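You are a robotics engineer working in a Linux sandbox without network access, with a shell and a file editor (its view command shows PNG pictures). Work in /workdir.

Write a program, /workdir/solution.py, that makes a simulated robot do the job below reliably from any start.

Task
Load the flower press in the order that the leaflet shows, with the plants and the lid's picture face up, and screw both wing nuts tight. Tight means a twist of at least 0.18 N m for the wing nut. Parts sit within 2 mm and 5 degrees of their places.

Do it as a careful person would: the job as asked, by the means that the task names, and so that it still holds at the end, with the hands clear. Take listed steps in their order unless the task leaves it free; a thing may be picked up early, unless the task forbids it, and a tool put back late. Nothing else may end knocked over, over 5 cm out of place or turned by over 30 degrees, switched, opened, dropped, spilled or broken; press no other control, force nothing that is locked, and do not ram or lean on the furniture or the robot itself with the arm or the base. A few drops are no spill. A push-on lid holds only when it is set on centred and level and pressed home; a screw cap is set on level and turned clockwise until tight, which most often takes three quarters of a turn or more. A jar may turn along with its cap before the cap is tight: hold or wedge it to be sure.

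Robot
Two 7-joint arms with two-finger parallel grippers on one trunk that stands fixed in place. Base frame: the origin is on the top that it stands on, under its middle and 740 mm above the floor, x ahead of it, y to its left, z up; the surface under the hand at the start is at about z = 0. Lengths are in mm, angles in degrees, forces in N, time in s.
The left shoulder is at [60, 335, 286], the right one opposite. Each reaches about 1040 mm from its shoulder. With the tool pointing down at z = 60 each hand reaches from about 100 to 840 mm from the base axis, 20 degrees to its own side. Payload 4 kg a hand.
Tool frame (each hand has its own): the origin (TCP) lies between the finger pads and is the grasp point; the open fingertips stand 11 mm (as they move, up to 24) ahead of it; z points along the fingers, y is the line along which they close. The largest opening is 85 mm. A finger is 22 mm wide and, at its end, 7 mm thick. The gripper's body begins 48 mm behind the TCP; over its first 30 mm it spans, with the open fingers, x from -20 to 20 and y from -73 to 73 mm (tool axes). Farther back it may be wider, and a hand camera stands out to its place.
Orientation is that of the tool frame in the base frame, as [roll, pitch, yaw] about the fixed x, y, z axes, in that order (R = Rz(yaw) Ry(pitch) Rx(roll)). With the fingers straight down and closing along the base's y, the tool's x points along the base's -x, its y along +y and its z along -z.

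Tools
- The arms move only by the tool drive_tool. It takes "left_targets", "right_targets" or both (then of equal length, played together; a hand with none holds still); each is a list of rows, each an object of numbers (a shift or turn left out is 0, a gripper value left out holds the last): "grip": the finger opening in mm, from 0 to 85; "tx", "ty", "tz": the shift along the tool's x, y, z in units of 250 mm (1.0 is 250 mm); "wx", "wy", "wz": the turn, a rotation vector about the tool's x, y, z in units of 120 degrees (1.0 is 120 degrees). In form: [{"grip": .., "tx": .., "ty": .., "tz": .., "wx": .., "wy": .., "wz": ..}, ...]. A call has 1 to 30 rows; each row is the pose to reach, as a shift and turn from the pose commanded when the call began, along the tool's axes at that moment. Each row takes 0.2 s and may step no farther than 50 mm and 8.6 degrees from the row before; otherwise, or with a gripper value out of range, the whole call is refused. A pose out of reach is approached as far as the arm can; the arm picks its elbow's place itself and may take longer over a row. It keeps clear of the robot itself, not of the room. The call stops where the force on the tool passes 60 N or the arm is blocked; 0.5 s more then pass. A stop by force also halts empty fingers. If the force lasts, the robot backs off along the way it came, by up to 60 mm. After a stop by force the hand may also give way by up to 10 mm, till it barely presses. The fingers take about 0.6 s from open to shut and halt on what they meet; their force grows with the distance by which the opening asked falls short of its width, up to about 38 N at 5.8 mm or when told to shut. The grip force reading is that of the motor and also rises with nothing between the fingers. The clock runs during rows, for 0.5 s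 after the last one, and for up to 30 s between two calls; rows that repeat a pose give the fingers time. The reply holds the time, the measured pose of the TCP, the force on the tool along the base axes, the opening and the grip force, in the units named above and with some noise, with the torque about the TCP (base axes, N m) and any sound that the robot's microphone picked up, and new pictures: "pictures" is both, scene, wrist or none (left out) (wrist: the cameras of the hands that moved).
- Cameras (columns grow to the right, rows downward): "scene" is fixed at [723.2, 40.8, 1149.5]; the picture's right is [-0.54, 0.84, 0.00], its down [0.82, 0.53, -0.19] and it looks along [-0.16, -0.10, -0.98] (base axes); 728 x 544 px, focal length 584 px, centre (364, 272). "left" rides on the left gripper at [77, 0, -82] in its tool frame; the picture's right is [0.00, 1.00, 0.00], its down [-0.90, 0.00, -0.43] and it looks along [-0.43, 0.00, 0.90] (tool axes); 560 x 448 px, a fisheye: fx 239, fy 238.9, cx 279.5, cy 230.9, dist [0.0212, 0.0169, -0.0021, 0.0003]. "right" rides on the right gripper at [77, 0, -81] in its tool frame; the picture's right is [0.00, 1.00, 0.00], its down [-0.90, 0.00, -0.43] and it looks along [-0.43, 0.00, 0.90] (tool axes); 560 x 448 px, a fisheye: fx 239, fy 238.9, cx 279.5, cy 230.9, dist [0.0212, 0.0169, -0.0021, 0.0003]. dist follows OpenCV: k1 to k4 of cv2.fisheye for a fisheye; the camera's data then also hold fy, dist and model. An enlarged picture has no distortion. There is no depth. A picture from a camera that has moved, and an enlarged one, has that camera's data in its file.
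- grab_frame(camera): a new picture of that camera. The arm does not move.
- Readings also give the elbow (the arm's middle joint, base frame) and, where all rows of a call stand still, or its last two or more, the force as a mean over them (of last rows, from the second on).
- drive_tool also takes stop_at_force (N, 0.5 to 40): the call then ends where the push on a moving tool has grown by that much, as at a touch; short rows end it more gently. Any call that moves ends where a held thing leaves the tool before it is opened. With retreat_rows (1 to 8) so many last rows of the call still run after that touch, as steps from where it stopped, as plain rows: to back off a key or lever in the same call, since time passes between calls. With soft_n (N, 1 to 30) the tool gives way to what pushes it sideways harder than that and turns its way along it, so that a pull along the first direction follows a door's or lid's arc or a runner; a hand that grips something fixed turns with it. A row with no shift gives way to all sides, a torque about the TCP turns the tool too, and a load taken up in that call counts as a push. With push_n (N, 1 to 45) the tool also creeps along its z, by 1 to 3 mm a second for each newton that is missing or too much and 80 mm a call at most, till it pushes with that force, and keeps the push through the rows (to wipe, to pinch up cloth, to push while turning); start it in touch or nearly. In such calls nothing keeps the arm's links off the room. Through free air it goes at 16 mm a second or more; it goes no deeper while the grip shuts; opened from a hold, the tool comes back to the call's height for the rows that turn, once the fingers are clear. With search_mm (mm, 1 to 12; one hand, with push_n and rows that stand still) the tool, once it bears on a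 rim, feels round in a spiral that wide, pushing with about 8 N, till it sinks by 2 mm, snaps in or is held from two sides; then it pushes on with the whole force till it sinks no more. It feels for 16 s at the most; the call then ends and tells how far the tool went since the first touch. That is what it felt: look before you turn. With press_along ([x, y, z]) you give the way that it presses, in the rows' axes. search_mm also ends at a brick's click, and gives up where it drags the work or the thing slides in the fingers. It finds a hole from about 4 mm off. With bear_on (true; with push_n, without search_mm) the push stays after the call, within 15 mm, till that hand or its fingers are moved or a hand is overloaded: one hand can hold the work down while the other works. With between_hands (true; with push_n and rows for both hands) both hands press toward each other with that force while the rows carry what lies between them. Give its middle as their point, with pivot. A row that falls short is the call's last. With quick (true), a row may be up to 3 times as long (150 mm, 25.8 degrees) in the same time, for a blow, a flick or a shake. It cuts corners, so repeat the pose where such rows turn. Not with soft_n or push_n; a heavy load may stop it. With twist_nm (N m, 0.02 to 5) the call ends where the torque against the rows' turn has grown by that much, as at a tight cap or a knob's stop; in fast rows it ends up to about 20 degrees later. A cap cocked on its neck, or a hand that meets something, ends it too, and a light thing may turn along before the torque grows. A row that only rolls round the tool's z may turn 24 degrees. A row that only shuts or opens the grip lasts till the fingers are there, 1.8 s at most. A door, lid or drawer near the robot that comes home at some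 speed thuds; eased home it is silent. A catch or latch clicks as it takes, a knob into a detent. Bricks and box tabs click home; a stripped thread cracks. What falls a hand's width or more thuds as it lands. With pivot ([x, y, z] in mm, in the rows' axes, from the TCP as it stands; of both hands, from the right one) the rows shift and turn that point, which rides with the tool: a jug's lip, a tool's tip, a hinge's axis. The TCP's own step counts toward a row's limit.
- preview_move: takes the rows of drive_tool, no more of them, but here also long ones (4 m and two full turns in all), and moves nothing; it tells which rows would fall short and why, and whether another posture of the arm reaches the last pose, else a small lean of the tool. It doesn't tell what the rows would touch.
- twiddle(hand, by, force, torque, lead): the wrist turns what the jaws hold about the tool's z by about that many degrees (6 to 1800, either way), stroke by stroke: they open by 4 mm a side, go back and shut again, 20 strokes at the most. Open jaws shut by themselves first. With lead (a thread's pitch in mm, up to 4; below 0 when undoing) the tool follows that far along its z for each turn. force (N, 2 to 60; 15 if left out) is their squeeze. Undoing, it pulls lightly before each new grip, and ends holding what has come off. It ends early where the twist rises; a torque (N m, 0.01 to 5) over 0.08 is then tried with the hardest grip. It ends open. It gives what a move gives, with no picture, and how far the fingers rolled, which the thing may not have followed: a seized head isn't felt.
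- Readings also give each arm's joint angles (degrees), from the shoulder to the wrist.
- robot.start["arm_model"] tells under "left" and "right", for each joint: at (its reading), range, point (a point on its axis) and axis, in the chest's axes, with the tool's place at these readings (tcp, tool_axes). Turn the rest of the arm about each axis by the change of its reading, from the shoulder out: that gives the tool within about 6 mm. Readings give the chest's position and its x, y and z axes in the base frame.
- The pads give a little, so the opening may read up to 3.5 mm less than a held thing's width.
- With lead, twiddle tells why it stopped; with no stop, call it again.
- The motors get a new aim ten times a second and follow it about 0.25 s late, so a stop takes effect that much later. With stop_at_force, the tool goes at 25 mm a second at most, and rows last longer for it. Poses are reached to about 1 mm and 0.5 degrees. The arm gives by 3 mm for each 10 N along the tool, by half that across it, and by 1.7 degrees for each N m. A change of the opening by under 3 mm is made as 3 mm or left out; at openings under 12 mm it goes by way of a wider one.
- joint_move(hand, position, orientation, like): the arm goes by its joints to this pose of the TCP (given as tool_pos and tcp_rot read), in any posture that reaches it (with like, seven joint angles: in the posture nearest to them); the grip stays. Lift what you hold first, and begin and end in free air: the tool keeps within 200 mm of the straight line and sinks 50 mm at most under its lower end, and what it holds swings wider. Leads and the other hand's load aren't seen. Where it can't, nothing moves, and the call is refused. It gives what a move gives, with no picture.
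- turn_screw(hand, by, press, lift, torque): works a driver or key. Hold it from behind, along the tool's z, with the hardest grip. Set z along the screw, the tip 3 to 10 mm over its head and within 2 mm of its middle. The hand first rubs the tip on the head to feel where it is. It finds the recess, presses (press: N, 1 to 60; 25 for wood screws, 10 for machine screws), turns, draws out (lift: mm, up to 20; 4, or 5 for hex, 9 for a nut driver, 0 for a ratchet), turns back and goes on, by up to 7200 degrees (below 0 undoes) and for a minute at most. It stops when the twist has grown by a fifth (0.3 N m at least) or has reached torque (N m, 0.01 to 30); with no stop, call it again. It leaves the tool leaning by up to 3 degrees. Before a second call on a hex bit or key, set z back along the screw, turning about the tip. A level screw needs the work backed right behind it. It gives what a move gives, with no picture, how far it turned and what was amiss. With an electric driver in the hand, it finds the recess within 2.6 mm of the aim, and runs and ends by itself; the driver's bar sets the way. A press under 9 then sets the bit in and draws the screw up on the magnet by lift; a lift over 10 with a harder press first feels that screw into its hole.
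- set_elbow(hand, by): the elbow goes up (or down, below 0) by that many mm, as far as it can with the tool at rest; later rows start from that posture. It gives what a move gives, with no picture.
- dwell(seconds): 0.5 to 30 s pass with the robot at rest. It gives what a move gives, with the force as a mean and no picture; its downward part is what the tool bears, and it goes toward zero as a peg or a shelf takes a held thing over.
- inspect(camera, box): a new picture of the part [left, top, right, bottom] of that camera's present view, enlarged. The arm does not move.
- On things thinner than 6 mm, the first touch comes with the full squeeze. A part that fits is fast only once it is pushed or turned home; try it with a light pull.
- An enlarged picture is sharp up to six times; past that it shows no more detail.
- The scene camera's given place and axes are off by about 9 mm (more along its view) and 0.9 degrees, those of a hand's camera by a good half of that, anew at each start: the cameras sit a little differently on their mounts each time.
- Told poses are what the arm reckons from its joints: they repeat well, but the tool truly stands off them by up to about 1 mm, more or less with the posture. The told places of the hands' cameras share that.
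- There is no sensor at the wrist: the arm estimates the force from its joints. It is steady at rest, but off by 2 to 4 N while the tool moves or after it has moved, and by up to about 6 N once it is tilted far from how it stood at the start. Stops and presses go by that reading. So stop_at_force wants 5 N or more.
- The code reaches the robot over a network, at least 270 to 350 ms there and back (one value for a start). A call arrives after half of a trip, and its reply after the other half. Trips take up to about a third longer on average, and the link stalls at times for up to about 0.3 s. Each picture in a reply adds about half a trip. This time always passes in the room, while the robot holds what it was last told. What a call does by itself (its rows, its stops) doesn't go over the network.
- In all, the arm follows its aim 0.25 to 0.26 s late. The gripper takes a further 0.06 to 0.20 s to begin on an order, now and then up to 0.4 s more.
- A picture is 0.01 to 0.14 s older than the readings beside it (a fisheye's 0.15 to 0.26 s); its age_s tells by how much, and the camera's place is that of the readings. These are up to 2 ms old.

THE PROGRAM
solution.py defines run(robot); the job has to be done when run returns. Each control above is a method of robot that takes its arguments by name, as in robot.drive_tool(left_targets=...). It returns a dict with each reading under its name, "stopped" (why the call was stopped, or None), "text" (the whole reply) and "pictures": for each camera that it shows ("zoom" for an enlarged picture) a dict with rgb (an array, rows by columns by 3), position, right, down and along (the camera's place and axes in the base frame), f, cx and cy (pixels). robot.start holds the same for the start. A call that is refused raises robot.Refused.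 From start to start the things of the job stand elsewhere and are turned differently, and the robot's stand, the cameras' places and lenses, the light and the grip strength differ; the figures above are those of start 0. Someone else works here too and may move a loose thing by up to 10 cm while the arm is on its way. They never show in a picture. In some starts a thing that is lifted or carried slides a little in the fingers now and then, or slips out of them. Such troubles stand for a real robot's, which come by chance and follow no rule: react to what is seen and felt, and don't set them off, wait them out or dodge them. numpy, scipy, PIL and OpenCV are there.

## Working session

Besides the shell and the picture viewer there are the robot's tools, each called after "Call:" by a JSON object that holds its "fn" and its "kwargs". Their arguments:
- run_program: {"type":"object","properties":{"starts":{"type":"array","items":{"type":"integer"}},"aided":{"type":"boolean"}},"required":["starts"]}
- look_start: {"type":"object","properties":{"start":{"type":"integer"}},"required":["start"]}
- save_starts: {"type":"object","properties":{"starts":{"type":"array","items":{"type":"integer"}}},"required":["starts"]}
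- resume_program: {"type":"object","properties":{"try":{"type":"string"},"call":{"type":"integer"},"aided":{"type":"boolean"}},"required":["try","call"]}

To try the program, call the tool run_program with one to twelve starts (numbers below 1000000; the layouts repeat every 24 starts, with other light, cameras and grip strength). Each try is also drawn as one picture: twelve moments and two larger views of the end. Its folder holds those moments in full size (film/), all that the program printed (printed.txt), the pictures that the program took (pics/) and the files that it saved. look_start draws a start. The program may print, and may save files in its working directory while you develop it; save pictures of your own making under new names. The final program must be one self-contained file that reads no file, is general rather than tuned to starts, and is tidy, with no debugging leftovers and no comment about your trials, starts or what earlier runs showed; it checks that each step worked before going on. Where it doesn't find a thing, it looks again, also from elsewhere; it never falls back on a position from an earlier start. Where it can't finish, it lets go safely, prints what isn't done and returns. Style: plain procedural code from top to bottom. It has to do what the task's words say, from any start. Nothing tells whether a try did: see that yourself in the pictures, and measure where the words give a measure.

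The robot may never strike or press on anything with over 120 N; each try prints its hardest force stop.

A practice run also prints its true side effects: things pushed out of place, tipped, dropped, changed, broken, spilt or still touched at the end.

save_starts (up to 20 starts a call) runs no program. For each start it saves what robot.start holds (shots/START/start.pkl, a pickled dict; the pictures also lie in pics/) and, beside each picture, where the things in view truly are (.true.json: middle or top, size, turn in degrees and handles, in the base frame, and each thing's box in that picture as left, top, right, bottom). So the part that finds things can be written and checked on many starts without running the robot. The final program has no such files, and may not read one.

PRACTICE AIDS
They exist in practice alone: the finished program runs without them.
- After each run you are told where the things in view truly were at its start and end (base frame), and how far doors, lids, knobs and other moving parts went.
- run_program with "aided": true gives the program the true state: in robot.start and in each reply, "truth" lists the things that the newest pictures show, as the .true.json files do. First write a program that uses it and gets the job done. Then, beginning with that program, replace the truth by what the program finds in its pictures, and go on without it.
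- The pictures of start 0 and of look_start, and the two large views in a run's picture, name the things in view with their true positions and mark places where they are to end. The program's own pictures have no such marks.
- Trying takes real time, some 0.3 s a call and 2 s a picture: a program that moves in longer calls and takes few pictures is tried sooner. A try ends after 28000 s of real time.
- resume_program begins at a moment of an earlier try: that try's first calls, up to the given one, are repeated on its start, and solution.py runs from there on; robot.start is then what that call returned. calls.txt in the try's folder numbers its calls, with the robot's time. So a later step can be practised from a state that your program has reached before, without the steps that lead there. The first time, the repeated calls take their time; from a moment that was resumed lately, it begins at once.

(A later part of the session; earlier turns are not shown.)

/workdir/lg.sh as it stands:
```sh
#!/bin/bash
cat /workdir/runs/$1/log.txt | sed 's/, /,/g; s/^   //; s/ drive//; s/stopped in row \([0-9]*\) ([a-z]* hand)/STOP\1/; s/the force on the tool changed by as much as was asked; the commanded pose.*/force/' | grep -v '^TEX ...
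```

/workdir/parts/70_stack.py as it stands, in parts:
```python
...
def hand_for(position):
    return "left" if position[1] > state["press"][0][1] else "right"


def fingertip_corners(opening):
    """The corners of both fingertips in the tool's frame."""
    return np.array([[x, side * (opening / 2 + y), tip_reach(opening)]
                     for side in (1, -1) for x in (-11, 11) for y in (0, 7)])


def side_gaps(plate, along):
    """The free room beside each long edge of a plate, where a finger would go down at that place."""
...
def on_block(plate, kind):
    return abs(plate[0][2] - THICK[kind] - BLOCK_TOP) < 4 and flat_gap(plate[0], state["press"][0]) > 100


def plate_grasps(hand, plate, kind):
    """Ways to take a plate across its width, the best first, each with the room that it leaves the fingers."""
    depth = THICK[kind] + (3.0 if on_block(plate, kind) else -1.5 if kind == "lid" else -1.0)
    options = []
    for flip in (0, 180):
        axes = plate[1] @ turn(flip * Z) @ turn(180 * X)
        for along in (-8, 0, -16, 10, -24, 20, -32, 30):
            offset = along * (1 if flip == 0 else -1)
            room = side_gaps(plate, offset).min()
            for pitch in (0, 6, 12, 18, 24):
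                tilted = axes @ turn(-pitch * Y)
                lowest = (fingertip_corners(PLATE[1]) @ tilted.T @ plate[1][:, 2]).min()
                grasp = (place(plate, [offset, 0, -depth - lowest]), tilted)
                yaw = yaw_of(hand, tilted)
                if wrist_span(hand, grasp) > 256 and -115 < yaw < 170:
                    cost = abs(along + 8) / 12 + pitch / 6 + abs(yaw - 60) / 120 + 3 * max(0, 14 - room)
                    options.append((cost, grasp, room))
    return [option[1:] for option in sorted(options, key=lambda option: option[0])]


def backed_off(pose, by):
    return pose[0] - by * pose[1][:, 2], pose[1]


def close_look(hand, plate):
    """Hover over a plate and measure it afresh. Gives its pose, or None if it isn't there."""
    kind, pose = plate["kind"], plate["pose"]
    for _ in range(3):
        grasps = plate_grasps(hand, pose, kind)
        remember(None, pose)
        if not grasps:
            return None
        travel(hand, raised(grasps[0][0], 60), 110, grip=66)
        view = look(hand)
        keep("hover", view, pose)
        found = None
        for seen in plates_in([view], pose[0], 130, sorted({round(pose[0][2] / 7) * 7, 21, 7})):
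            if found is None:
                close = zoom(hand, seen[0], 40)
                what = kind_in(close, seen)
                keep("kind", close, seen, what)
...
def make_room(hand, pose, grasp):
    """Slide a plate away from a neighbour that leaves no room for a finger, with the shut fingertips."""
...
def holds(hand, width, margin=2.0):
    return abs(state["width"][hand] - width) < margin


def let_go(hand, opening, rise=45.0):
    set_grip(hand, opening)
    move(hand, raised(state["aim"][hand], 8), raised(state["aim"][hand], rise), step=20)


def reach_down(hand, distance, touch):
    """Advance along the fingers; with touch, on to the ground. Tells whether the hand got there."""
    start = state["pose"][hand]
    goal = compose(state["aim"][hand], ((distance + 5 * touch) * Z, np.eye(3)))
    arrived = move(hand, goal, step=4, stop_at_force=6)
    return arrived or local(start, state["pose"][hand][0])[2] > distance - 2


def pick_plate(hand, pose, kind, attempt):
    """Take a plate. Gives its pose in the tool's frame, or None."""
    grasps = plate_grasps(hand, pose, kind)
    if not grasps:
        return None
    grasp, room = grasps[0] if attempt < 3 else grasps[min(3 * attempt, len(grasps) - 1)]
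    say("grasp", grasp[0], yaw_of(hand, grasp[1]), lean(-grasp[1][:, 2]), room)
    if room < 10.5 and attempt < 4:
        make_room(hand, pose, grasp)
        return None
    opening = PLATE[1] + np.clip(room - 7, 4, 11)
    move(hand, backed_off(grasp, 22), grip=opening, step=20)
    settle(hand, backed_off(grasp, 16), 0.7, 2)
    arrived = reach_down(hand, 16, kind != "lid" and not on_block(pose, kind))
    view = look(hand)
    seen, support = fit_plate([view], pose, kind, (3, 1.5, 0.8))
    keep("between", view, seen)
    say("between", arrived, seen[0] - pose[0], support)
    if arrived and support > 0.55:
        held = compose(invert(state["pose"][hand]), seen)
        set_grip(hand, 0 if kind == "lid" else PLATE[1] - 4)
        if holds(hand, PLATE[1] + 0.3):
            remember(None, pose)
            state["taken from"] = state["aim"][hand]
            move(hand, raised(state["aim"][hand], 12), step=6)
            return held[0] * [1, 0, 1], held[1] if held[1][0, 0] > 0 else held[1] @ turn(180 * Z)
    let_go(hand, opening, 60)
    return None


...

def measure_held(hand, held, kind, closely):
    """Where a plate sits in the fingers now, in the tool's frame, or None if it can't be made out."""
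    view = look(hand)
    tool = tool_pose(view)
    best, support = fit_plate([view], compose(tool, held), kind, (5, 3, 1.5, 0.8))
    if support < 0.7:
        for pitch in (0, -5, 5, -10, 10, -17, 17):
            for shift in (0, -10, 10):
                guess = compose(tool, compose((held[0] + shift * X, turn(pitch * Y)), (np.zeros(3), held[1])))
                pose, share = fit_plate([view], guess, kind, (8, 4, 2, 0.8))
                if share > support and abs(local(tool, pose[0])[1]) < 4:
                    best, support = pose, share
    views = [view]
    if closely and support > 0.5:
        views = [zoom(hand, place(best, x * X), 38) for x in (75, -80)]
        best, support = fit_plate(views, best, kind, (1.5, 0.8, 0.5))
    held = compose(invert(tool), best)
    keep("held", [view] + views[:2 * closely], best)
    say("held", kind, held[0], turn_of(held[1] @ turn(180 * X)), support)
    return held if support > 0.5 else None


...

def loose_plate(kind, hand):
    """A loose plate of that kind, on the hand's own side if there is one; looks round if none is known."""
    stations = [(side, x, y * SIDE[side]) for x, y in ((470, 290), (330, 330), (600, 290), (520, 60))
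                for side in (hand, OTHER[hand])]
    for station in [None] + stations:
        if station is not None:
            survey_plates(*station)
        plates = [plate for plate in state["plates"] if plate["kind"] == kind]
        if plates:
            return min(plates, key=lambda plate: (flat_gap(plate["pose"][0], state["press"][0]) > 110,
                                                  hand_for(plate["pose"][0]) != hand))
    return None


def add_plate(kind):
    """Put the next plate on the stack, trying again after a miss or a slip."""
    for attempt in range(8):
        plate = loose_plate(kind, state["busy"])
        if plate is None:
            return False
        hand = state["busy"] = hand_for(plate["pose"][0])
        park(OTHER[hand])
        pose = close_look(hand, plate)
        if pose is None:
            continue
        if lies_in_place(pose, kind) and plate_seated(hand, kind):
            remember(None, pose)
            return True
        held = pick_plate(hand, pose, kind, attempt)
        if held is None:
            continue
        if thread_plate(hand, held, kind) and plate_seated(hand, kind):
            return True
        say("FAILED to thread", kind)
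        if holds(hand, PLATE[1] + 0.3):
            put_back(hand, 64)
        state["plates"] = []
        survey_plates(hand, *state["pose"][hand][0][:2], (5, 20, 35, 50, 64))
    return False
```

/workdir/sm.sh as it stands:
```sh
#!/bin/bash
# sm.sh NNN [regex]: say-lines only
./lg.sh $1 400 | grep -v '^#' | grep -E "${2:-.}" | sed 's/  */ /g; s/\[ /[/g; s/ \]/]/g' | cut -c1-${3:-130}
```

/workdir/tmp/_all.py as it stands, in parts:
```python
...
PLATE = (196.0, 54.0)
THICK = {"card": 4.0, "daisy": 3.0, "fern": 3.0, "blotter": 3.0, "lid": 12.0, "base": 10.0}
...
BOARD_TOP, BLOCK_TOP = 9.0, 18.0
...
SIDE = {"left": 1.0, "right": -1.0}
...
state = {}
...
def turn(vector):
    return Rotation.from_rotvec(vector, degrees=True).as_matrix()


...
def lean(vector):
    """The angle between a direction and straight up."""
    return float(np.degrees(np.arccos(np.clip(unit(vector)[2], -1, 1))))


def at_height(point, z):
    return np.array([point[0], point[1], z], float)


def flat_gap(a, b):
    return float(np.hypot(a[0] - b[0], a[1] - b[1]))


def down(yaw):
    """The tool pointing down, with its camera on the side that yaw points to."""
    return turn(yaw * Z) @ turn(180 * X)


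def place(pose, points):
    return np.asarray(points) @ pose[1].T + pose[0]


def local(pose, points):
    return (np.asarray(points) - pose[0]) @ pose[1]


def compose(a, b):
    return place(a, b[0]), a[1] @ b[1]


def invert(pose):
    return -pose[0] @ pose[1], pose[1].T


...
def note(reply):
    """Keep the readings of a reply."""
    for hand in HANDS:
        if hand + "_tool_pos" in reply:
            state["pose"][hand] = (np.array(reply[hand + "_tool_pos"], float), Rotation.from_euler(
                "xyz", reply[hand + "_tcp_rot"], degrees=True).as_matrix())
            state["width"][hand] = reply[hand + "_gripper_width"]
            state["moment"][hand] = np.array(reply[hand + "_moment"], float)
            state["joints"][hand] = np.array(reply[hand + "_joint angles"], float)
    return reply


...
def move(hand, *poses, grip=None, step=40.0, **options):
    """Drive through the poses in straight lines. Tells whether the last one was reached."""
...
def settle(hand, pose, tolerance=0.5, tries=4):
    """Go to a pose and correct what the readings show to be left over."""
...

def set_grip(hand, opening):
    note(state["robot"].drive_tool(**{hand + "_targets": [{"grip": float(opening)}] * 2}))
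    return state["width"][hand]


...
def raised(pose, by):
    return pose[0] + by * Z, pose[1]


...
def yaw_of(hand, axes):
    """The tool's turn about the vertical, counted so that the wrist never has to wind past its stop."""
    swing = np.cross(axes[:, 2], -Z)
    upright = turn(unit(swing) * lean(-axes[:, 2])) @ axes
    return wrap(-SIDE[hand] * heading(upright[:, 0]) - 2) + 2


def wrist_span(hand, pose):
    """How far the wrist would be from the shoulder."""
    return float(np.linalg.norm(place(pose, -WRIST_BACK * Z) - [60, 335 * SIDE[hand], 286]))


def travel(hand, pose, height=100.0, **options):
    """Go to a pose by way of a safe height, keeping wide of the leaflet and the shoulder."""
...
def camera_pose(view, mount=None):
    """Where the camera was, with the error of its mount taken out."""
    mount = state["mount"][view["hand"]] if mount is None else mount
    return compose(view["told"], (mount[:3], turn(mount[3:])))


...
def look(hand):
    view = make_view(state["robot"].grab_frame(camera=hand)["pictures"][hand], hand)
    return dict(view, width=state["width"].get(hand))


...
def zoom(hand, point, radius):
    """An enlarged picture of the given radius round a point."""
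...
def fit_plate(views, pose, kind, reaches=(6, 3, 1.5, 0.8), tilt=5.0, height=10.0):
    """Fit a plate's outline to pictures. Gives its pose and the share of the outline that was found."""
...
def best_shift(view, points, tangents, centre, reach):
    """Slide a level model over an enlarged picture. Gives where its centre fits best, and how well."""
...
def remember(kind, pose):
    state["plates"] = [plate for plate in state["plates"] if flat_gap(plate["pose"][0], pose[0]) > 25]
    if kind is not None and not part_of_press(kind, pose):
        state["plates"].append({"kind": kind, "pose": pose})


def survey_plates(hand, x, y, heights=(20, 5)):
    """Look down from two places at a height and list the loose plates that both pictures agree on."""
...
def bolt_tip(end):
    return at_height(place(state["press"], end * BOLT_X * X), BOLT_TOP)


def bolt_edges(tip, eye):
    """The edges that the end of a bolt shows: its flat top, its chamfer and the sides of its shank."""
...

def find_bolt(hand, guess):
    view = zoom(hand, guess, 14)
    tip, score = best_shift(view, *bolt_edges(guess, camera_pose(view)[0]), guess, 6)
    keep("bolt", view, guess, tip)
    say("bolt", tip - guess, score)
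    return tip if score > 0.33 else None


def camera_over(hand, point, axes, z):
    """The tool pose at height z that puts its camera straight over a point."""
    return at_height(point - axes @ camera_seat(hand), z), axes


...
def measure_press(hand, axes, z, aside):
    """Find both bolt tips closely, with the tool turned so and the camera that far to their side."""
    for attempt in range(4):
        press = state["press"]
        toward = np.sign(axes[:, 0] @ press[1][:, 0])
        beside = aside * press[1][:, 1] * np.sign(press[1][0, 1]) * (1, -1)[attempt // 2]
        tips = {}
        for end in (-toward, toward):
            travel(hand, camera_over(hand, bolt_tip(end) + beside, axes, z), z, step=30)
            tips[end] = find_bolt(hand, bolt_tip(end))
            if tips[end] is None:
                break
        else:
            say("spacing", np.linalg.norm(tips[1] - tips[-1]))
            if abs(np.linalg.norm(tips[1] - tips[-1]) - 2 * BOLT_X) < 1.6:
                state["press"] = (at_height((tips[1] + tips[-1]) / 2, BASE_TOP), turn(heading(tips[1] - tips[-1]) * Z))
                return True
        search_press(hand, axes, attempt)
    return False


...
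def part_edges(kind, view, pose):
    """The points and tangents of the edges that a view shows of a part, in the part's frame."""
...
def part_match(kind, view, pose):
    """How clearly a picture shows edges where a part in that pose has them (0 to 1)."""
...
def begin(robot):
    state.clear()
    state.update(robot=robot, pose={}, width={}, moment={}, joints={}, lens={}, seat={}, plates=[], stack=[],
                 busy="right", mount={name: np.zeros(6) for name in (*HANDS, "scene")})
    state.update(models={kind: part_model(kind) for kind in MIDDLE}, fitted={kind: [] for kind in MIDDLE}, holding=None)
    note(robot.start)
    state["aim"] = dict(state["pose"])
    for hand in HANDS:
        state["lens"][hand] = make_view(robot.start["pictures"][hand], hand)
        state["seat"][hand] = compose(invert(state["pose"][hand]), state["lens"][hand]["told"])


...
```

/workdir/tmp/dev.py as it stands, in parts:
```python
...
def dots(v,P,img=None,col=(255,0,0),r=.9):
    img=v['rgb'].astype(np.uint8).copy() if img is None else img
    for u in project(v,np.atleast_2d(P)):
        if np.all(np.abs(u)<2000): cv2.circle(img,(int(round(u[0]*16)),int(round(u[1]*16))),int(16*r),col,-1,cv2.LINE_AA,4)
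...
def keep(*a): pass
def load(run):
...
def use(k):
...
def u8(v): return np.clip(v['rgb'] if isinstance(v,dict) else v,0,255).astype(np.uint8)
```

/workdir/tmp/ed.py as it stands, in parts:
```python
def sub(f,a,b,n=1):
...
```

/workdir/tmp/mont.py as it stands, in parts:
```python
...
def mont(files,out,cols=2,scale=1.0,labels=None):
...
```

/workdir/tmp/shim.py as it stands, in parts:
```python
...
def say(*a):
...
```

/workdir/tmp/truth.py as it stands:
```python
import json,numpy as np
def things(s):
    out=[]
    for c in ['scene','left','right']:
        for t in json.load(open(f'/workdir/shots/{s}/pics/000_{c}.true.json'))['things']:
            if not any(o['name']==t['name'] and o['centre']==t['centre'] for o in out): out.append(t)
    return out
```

```bash
cd /workdir && ./lg.sh 023_start6 170 | awk '/^#(11[5-9]|12[0-6]|24[5-9]) /' ; echo; ./lg.sh 023_start16 170 | awk '/^#(42[6-9]|43[0-3]|45[3-7]) /'; echo;  ./lg.sh 023_start2 170 | awk '/^#(40[3-9]|45[0-4]) /'
```

```text
#116 r [342.9,-345.5,35.2] [-179.8,-0.1,96.2] F[2.1,1.1,1.8] M[-0.13,0.33,0.06] w54.0/20.6 J[-15,31,-16,136,30,16,69]  
#117 r [343.6,-345.7,47.0] [-179.7,-0.1,96.2] F[3.0,1.6,-1.0] M[-0.17,0.48,0.06] w54.0/20.6 J[-18,30,-18,135,28,19,71]  
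#118 r [420.6,-338.8,90.7] [-180.0,-0.1,94.6] F[0.7,0.3,-0.9] M[-0.1,0.13,0.05] w48.4/0.0 J[-21,29,-26,119,21,36,75]  STOP6: the held thing left the tool; the commanded p
#120 r [552.3,-133.9,189.7] [-179.7,0.2,70.3] F[-0.1,-0.5,-0.8] M[-0.01,-0.14,-0.07] w51.1/0.1 J[10,38,-21,78,14,67,38]  
#122 r [436.7,-219.8,91.1] [-179.7,0.1,69.8] F[1.4,0.9,-0.8] M[-0.12,0.21,0.06] w51.1/0.1 J[2,31,-20,113,16,38,38]  
#124 r [491.7,-64.3,90.9] [-179.7,0.2,69.8] F[0.6,0.6,-0.5] M[-0.08,0.22,0.02] w51.1/0.1 J[20,42,-18,90,16,50,26]  
#126 r [491.7,-32.2,208.6] [180.0,-0.1,167.7] F[0.5,0.9,-0.7] M[-0.11,0.12,0.05] w85.1/0.0 J[10,41,-46,77,30,74,111]  
#245 r [379.4,-336.3,57.2] [-163.0,11.2,-80.4] F[1.2,0.3,-0.6] M[0.05,0.27,0.05] w66.4/0.1 J[-46,34,-38,141,-76,-3,10]  
#246 r [381.3,-334.8,52.1] [-162.5,11.4,-80.3] F[0.2,0.0,-0.8] M[0.06,0.01,0.0] w66.4/0.1 J[-50,38,-44,141,-72,-9,6]  
#247 r [381.1,-335.0,50.8] [-162.6,11.4,-80.8] F[0.5,0.1,-0.6] M[0.03,0.03,0.04] w66.4/0.0 J[-51,39,-46,141,-71,-10,5]  
#248 r [381.1,-334.0,47.2] [-162.9,11.2,-80.8] F[-1.4,0.3,0.0] M[-0.08,0.1,-0.01] w64.4/0.8 J[-51,40,-46,141,-70,-12,4] {'stop_at_force': 6} STOP3: force

#426 l [435.2,22.4,90.1] [179.0,0.0,-88.6] F[-0.4,1.8,2.8] M[-0.21,-0.18,0.07] w40.8/0.1 J[46,38,11,96,-10,48,59]  
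#427 l [435.1,21.4,90.0] [179.1,-0.1,-88.7] F[-0.2,1.0,2.0] M[-0.01,-0.03,-0.02] w40.8/0.1 J[46,38,12,95,-10,48,59]  
#428 l [434.9,21.2,71.7] [179.3,-0.1,-88.6] F[-1.7,1.6,6.4] M[-0.05,-0.22,0.14] w40.8/0.0 J[46,40,11,96,-11,45,59] {'stop_at_force': 6} 
#429 l [436.4,21.1,72.2] [179.8,-0.2,-88.6] F[0.8,-0.2,6.7] M[0.22,-0.24,0.06] w34.1/25.7 J[46,40,11,97,-11,44,59]  
#430 l [434.2,21.4,83.3] [179.3,-0.1,-88.6] F[0.8,2.0,-1.1] M[-0.19,0.15,-0.01] w34.1/25.9 J[46,39,11,96,-10,46,58]  
#431 l [434.4,21.8,124.1] [179.4,-0.2,-88.6] F[1.1,0.4,-1.6] M[-0.01,0.13,-0.01] w34.1/25.8 J[46,35,11,94,-9,52,57]  
#432 l [432.0,145.1,112.0] [179.8,-0.1,-89.8] F[1.6,0.3,1.4] M[0.08,0.08,0.03] w0.0/16.2 J[34,29,11,109,-8,43,72]  STOP6: the held thing left the tool; the commanded pose
#453 l [424.6,109.3,77.0] [179.9,0.1,-14.7] F[-1.1,1.8,2.1] M[-0.07,-0.17,0.13] w0.0/21.1 J[52,36,31,109,-28,42,10]  
#454 l [425.1,108.9,45.2] [179.9,0.0,-14.7] F[-0.2,0.8,-1.4] M[0.05,-0.1,0.26] w0.0/21.1 J[50,40,28,110,-30,37,12]  
#455 l [424.9,108.8,36.3] [179.9,0.0,-14.7] F[-0.6,1.0,1.2] M[0.01,-0.04,0.18] w0.0/16.3 J[50,41,27,111,-31,36,12] {'stop_at_force': 5} STOP8: force
#456 l [419.9,127.5,36.9] [179.7,0.0,-14.8] F[-0.5,0.4,9.5] M[0.05,0.23,0.03] w0.0/21.2 J[47,40,27,113,-31,34,15]  
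#457 l [420.2,128.6,84.8] [179.9,0.0,-14.7] F[0.8,0.2,1.0] M[0.18,0.21,-0.14] w0.0/21.2 J[50,34,31,112,-26,41,10]  

#404 l [544.0,399.3,48.3] [-179.9,-0.3,124.3] F[0.0,0.8,-0.4] M[-0.19,0.3,-0.36] w41.1/0.0 J[7,44,24,97,-23,44,-96]  
#405 l [544.0,399.6,31.2] [-179.9,-0.3,124.3] F[-0.4,-0.6,1.2] M[-0.11,0.19,-0.2] w41.1/0.1 J[6,46,23,98,-24,42,-96] {'stop_at_force': 6} STOP7: force
#406 l [544.4,399.9,32.3] [179.9,-0.3,124.3] F[0.7,0.2,1.4] M[-0.09,0.28,-0.21] w33.6/41.2 J[6,46,23,98,-24,42,-96]  
#407 l [543.7,399.8,45.1] [-180.0,-0.3,124.3] F[0.7,-0.9,-0.6] M[0.09,0.27,-0.42] w33.6/40.6 J[7,44,24,98,-24,43,-96]  
#408 l [543.8,399.9,85.3] [-180.0,-0.3,124.3] F[-0.7,-1.0,-1.9] M[0.02,0.05,-0.35] w33.6/40.5 J[8,40,26,96,-22,49,-98]  
#409 l [526.6,290.0,111.3] [179.9,0.1,24.8] F[0.1,0.3,0.2] M[-0.08,0.23,-0.18] w33.6/41.3 J[5,34,0,98,0,48,-29]  
#451 l [511.3,65.2,72.8] [-169.4,-85.8,-100.6] F[1.3,0.6,-0.4] M[0.23,0.36,-0.17] w32.7/35.5 J[-46,109,-75,96,10,36,106]  
#452 l [511.1,65.2,65.3] [-168.2,-86.1,-101.9] F[1.6,-0.1,3.3] M[0.05,0.27,-0.18] w32.7/36.2 J[-46,110,-75,95,11,36,107] {'stop_at_force': 5} 
#453 l [511.0,65.2,62.3] [-171.1,-85.8,-99.0] F[0.8,1.0,0.8] M[0.13,0.25,-0.17] w45.9/0.0 J[-46,110,-74,95,11,36,107]  
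#454 l [511.2,64.4,113.2] [180.0,-0.3,-90.1] F[-0.6,-1.0,-0.4] M[0.11,0.08,-0.15] w45.9/0.1 J[15,43,-27,86,21,56,43]  
```

```bash
cd /workdir && cat > tmp/t8.py <<'E'
from dev import *
K=load(sys.argv[1]); ims=[];lab=[]
for k in K:
    if k[0]=='part' and k[1] in map(int,sys.argv[2].split(',')):
        vs,p,kind=use(k)
        for v in vs:
            ims.append(u8(v)); lab.append('')
        for v in vs:
            ims.append(dots(v,place(p,part_edges(kind,v,p)[0]))); lab.append('%.2f'%part_match(kind,v,p))
mont(ims,'tmp/m.png',4,0.6,lab)
E
python3 tmp/t8.py 023_start5 552; python3 -c "
import sys; sys.path.insert(0,'tmp')
from truth import things
for t in things(5):
    if 'nut' in t['name'] or 'board' in t['name'] or 'washer' in t['name']: print(t)
" | cut -c1-200; ./sm.sh 023_start5 'cal |rise|part washer|check|DONE' | head -20
```

```text
{'name': 'brass washer', 'centre': [607.0, -395.0, 20.0], 'size': [20.0, 20.0, 3.0], 'yaw': 94.0, 'tilt': 0, 'foot_top_z': [18.0, 21.0], 'box': [160, 343, 172, 354]}
{'name': 'brass washer', 'centre': [591.0, 404.0, 20.0], 'size': [20.0, 20.0, 3.0], 'yaw': 91.0, 'tilt': 0, 'foot_top_z': [18.0, 21.0], 'box': [585, 232, 596, 242]}
{'name': 'wing nut', 'centre': [569.0, -421.0, 16.0], 'size': [34.0, 13.0, 19.0], 'yaw': 76.0, 'tilt': 90, 'foot_top_z': [9.0, 22.0], 'box': [139, 326, 158, 337]}
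{'name': 'wing nut', 'centre': [497.0, 417.0, 15.0], 'size': [34.0, 13.0, 19.0], 'yaw': 93.0, 'tilt': 90, 'foot_top_z': [5.0, 26.0], 'box': [571, 185, 589, 198]}
{'name': 'fern sheet board', 'centre': [508.0, 296.0, 11.0], 'size': [260.0, 315.0, 22.0], 'yaw': 91.0, 'tilt': 0, 'foot_top_z': [0.0, 22.0], 'box': [431, 137, 613, 307]}
{'name': 'daisy sheet board', 'centre': [516.0, -295.0, 11.0], 'size': [260.0, 315.0, 22.0], 'yaw': 94.0, 'tilt': 0, 'foot_top_z': [0.0, 22.0], 'box': [129, 195, 306, 392]}
[15 27s] cal left 5 [4.05 0.42 -8.28 -0.44 -0.07 -0.15] [459.26 -12.8 14.] 59.45 0.38
[23 37s] rise -0.17 [[-0.07,-0.34],[-0.21,0.0],[-0.06,0.29],[0.34,0.05]]
[36 63s] cal right 5 [-4.72 -4.37 10.55 0.52 0.52 -0.46] [458.92 -13.48 14.] 59.74 0.28
[44 73s] rise 0.04 [[-0.08,-0.43],[0.92,-0.15],[-0.23,0.68],[-0.61,-0.09]]
[313 423s] part washer [590.7 404.64 20.] 3.13 -2.68 0.8
[316 431s] check washer [-0.12 -0.11 -0.] 0.78
[337 458s] DONE washer left
[349 476s] part washer [607.23 -395.49 19.35] 1.09 -0.5 0.73
[352 483s] check washer [0.35 0.03 -0.] 0.75
[373 511s] DONE washer right
[388 542s] check nut [0.49 -1.27 -0.14] 0.51
[414 591s] check nut [0.41 -1.05 0.01] 0.6
[487 784s] DONE nut left
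```

View /workdir/tmp/m.png

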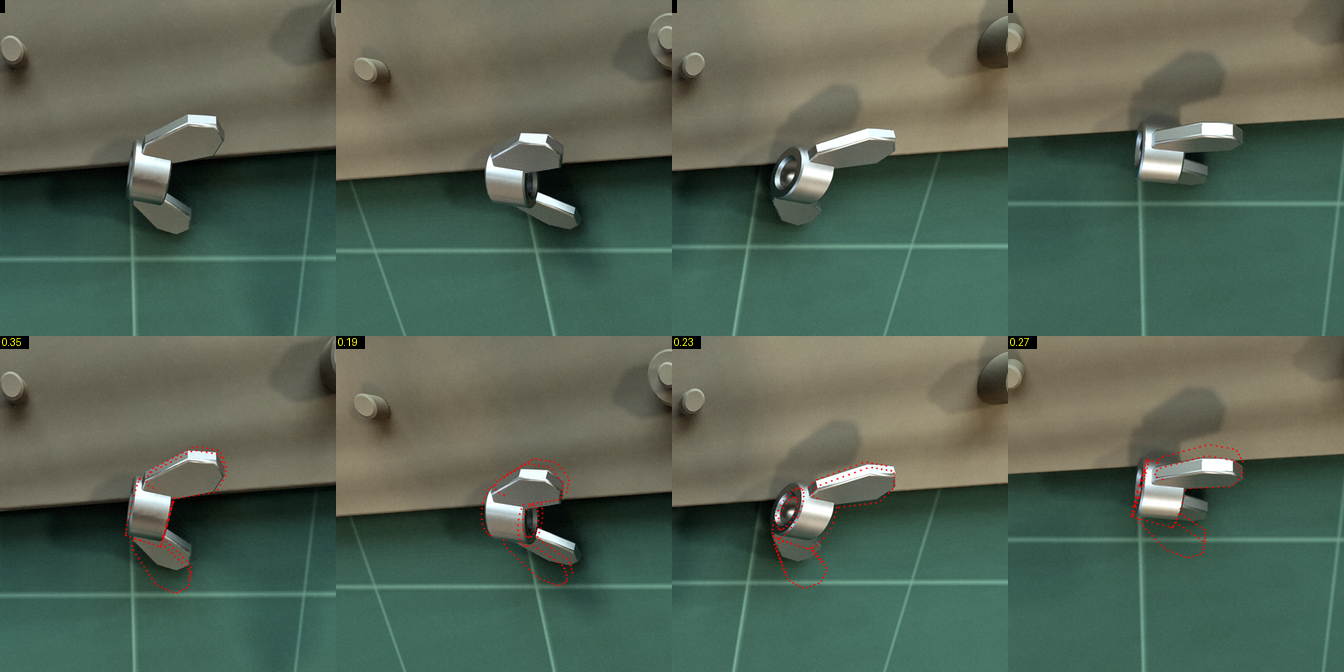

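```bash
cd /workdir && cat > tmp/moved.py <<'E'
import sys,re,glob
sys.path.insert(0,'tmp')
from truth import things
import numpy as np
for d in sorted(glob.glob('runs/*_start*')):
    s=int(d.split('start')[1])
    try: L=open(d+'/log.txt').read().split('\n')
    except: continue
    try: T=things(s%24 if s%24!=1 else 25)
    except: continue
    C=np.array([t['centre'][:2] for t in T if 'board' not in t['name']])
    out=[]
    for l in L:
        m=re.match(r'\[(\d+) (\d+)s\] (close \w+|cal \w+ \d \[.*?\]|part washer|part nut|FAILED) ?(\[.*?\])?',l)
        if not m: continue
        if m[3]=='FAILED': out.append('FAILED'); continue
        p=np.array(m[4][1:-1].split(),float)
        if m[3].startswith('part') and (p[2]>45 or float(l.split()[-1])<0.45): continue
        g=np.linalg.norm(C-p[:2],axis=1).min()
        if g>9: out.append('%ss %s %.0f'%(m[2],m[3][:12],g))
    if out: print(d[5:],out[:7])
E
python3 tmp/moved.py
```

```text
015_start7 ['FAILED']
016_start8 ['FAILED', '424s close lid 56', 'FAILED', '477s close lid 127', 'FAILED', '511s close lid 126']
023_start12 ['1349s part nut 148', '1996s part nut 67', '2070s part nut 68', '2143s part nut 68', '2218s part nut 68', '2291s part nut 68', '2364s part nut 69']
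023_start13 ['1082s part nut 87']
023_start14 ['1046s part nut 11']
023_start16 ['637s part nut 122', '665s part nut 122', '693s part nut 125', '721s part nut 125', '749s part nut 127', '777s part nut 124', '805s part nut 127']
023_start2 ['664s part nut 72']
023_start6 ['FAILED', '383s close blotte 35', '396s close blotte 35', '409s close blotte 35', '423s close blotte 35', '440s close blotte 35', '458s close blotte 36']
023_start9 ['706s part nut 50', '770s part nut 50', '1188s part nut 51']
```

```bash
cd /workdir && cp -r parts tmp/parts_023 && cat tmp/ed.py && cat > tmp/p1.py <<'E'
import sys; sys.path.insert(0,'tmp')
from ed import sub
# ---- motion
sub('30','''            state["moment"][hand] =''','''            state["squeeze"][hand] = reply[hand + "_finger_force"]
            state["moment"][hand] =''')
sub('30','''def set_grip(hand, opening):''','''def ease(hand):
    """Stop pressing on what the tool touches, so that the arm doesn't spring when the fingers open."""
    return move(hand, (at_height(state["aim"][hand][0], state["pose"][hand][0][2]), state["aim"][hand][1]))


def set_grip(hand, opening):''')
sub('90','moment={}, joints={}','squeeze={}, moment={}, joints={}')
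sub('90','plates=[], stack=[],','plates=[], stack=[], missed=[],')
# ---- press
sub('65','''def find_bolt(hand, guess):
    view = zoom(hand, guess, 14)
    tip, score = best_shift(view, *bolt_edges(guess, camera_pose(view)[0]), guess, 6)''','''def find_bolt(hand, guess, reach=6):
    view = zoom(hand, guess, reach + 8)
    tip, score = best_shift(view, *bolt_edges(guess, camera_pose(view)[0]), guess, reach)''')
sub('65','score > 0.33','score > 0.44')
sub('65','''            travel(hand, camera_over(hand, bolt_tip(end) + beside, axes, z), z, step=30)
''','''            if not travel(hand, camera_over(hand, bolt_tip(end) + beside, axes, z), z, step=30) and not gripping(hand):
                return False
''')
# ---- plates
sub('70','''    return abs(plate[0][2] - THICK[kind] - BLOCK_TOP) < 4 and flat_gap(plate[0], state["press"][0]) > 100
''','''    level = abs(plate[0][2] - THICK[kind] - BLOCK_TOP) < 2.5 and lean(plate[1][:, 2]) < 4
    return level and flat_gap(plate[0], state["press"][0]) > 100


def bite(tool, plate):
    """How far the shallower of the two fingers reaches below a plate's face."""
    return -local(plate, place(tool, fingertip_corners(PLATE[1])[::2]))[:, 2].reshape(2, 2).min(axis=1).max()


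def best_option(options):
    """The cheapest of options that begin with a cost and a grasp; one that is like a grasp that missed costs more."""
    def cost(option):
        position, axes = option[1]
        unlike = [np.sum((position - other[0]) ** 2) / 150 + 10 * np.sum(np.cross(axes[:, 1], other[1][:, 1]) ** 2)
                  for other in state["missed"]]
        return option[0] + 3 * np.exp(-np.array(unlike)).sum()

    return min(options, key=cost)[1:] if options else None
''')
s=open('parts/70_stack.py').read()
a=s.index('def plate_grasps'); b=s.index('def backed_off')
s=s[:a]+'''def plate_grasp(hand, plate, kind):
    """The best way to take a plate across its width, with the room that it leaves the fingers; or None."""
    depth = THICK[kind] + (3.0 if on_block(plate, kind) else -1.5 if kind == "lid" else -1.0)
    slope = 90 - lean(plate[1][:, 1])
    options = []
    for along in (-8, 0, -16, 10, -24, 20, -32, 30):
        for way in (1, -1):
            room = side_gaps(plate, way * along).min()
            for pitch, roll in product((0, 6, 12, 18, 24), (slope / 2, 0) if abs(slope) > 6 else (0,)):
                axes = plate[1] @ turn(-roll * X) @ down(90 - 90 * way) @ turn(-pitch * Y)
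                grasp = (place(plate, way * along * X), axes)
                grasp = (grasp[0] + (bite(grasp, plate) - depth) * plate[1][:, 2], axes)
                yaw = yaw_of(hand, axes)
                if wrist_span(hand, grasp) > 256 and -115 < yaw < 170:
                    cost = abs(along + 8) / 12 + pitch / 6 + abs(yaw - 60) / 120 + 3 * max(0, 14 - room)
                    options.append((cost - 0.3 * (roll != 0), grasp, room))
    return best_option(options)


'''+s[b:]
open('parts/70_stack.py','w').write(s)
sub('70','''        grasps = plate_grasps(hand, pose, kind)
        remember(None, pose)
        if not grasps:
            return None
        travel(hand, raised(grasps[0][0], 60), 110, grip=66)''','''        plan = plate_grasp(hand, pose, kind)
        remember(None, pose)
        if plan is None:
            return None
        travel(hand, raised(plan[0], 60), 110, grip=66)''')
sub('70','''def let_go(hand, opening, rise=45.0):''','''def gripping(hand):
    return state["squeeze"][hand] > 5 and state["width"][hand] > 2


def let_go(hand, opening, rise=45.0):''')
s=open('parts/70_stack.py').read()
a=s.index('def reach_down'); b=s.index('def measure_held')
s=s[:a]+'''def reach_down(hand, grasp, touch):
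    """Line up over a grasp and advance to it along the fingers; with touch, on to the ground."""
    settle(hand, backed_off(grasp, 16), 0.65, 3)
    move(hand, backed_off(state["aim"][hand], -16 - 5 * touch), step=4, stop_at_force=6)


def pick_plate(hand, pose, kind, attempt):
    """Take a plate. Gives its pose in the tool's frame, or None."""
    plan = plate_grasp(hand, pose, kind)
    if plan is None:
        return None
    grasp, room = plan
    say("grasp", grasp[0], yaw_of(hand, grasp[1]), lean(-grasp[1][:, 2]), room)
    if room < 10.5 and attempt < 4:
        make_room(hand, pose, grasp)
        return None
    opening = PLATE[1] + np.clip(room - 7, 4, 11)
    move(hand, backed_off(grasp, 22), grip=opening, step=20)
    reach_down(hand, grasp, kind != "lid" and not on_block(pose, kind))
    view = look(hand)
    seen, support = fit_plate([view], pose, kind, (3, 1.5, 0.8))
    keep("between", view, seen)
    say("between", bite(state["pose"][hand], seen), seen[0] - pose[0], support)
    if support > 0.55 and bite(state["pose"][hand], seen) > 0:
        held = compose(invert(state["pose"][hand]), seen)
        set_grip(hand, 0 if kind == "lid" else PLATE[1] - 4)
        if holds(hand, PLATE[1] + 0.3):
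            remember(None, pose)
            state["taken from"] = state["aim"][hand]
            move(hand, raised(state["aim"][hand], 12), step=6)
            return held[0] * [1, 0, 1], held[1] if held[1][0, 0] > 0 else held[1] @ turn(180 * Z)
    say("MISSED", state["width"][hand])
    state["missed"].append(grasp)
    let_go(hand, opening, 60)
    return None


def put_back(hand):
    """Set what the hand holds, if anything, down where it came from."""
    if gripping(hand):
        opening = state["width"][hand] + 9
        if travel(hand, raised(state["taken from"], 15), 100):
            move(hand, state["taken from"], step=3, stop_at_force=6)
        let_go(hand, opening, 60)


'''+s[b:]
open('parts/70_stack.py','w').write(s)
sub('70','''def loose_plate(kind, hand):
    """A loose plate of that kind, on the hand's own side if there is one; looks round if none is known."""''','''def loose_plate(kind, hand, near):
    """The loose plate of that kind that is nearest to a place; looks round if none is known."""''')
sub('70','''            return min(plates, key=lambda plate: (flat_gap(plate["pose"][0], state["press"][0]) > 110,
                                                  hand_for(plate["pose"][0]) != hand))''','''            return min(plates, key=lambda plate: flat_gap(plate["pose"][0], near))''')
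sub('70','''    for attempt in range(8):
        plate = loose_plate(kind, state["busy"])
        if plate is None:
            return False
''','''    near = state["press"][0] + 250 * SIDE[state["busy"]] * Y
    for attempt in range(12):
        plate = loose_plate(kind, state["busy"], near)
        if plate is None:
            return False
        near = plate["pose"][0]
''')
sub('70','''        if holds(hand, PLATE[1] + 0.3):
            put_back(hand, 64)
        state["plates"] = []
        survey_plates(hand, *state["pose"][hand][0][:2], (5, 20, 35, 50, 64))''','''        put_back(hand)
        state["plates"], near = [], state["pose"][hand][0]
        survey_plates(hand, *near[:2], (5, 20, 35, 50, 64))''')
E
python3 tmp/p1.py
```

```text
def sub(f,a,b,n=1):
    f=f if '/' in f else __import__('glob').glob('/workdir/parts/'+f+'*')[0]
    s=open(f).read(); assert a in s,(f,a); open(f,'w').write(s.replace(a,b) if n==0 else s.replace(a,b,n))
```

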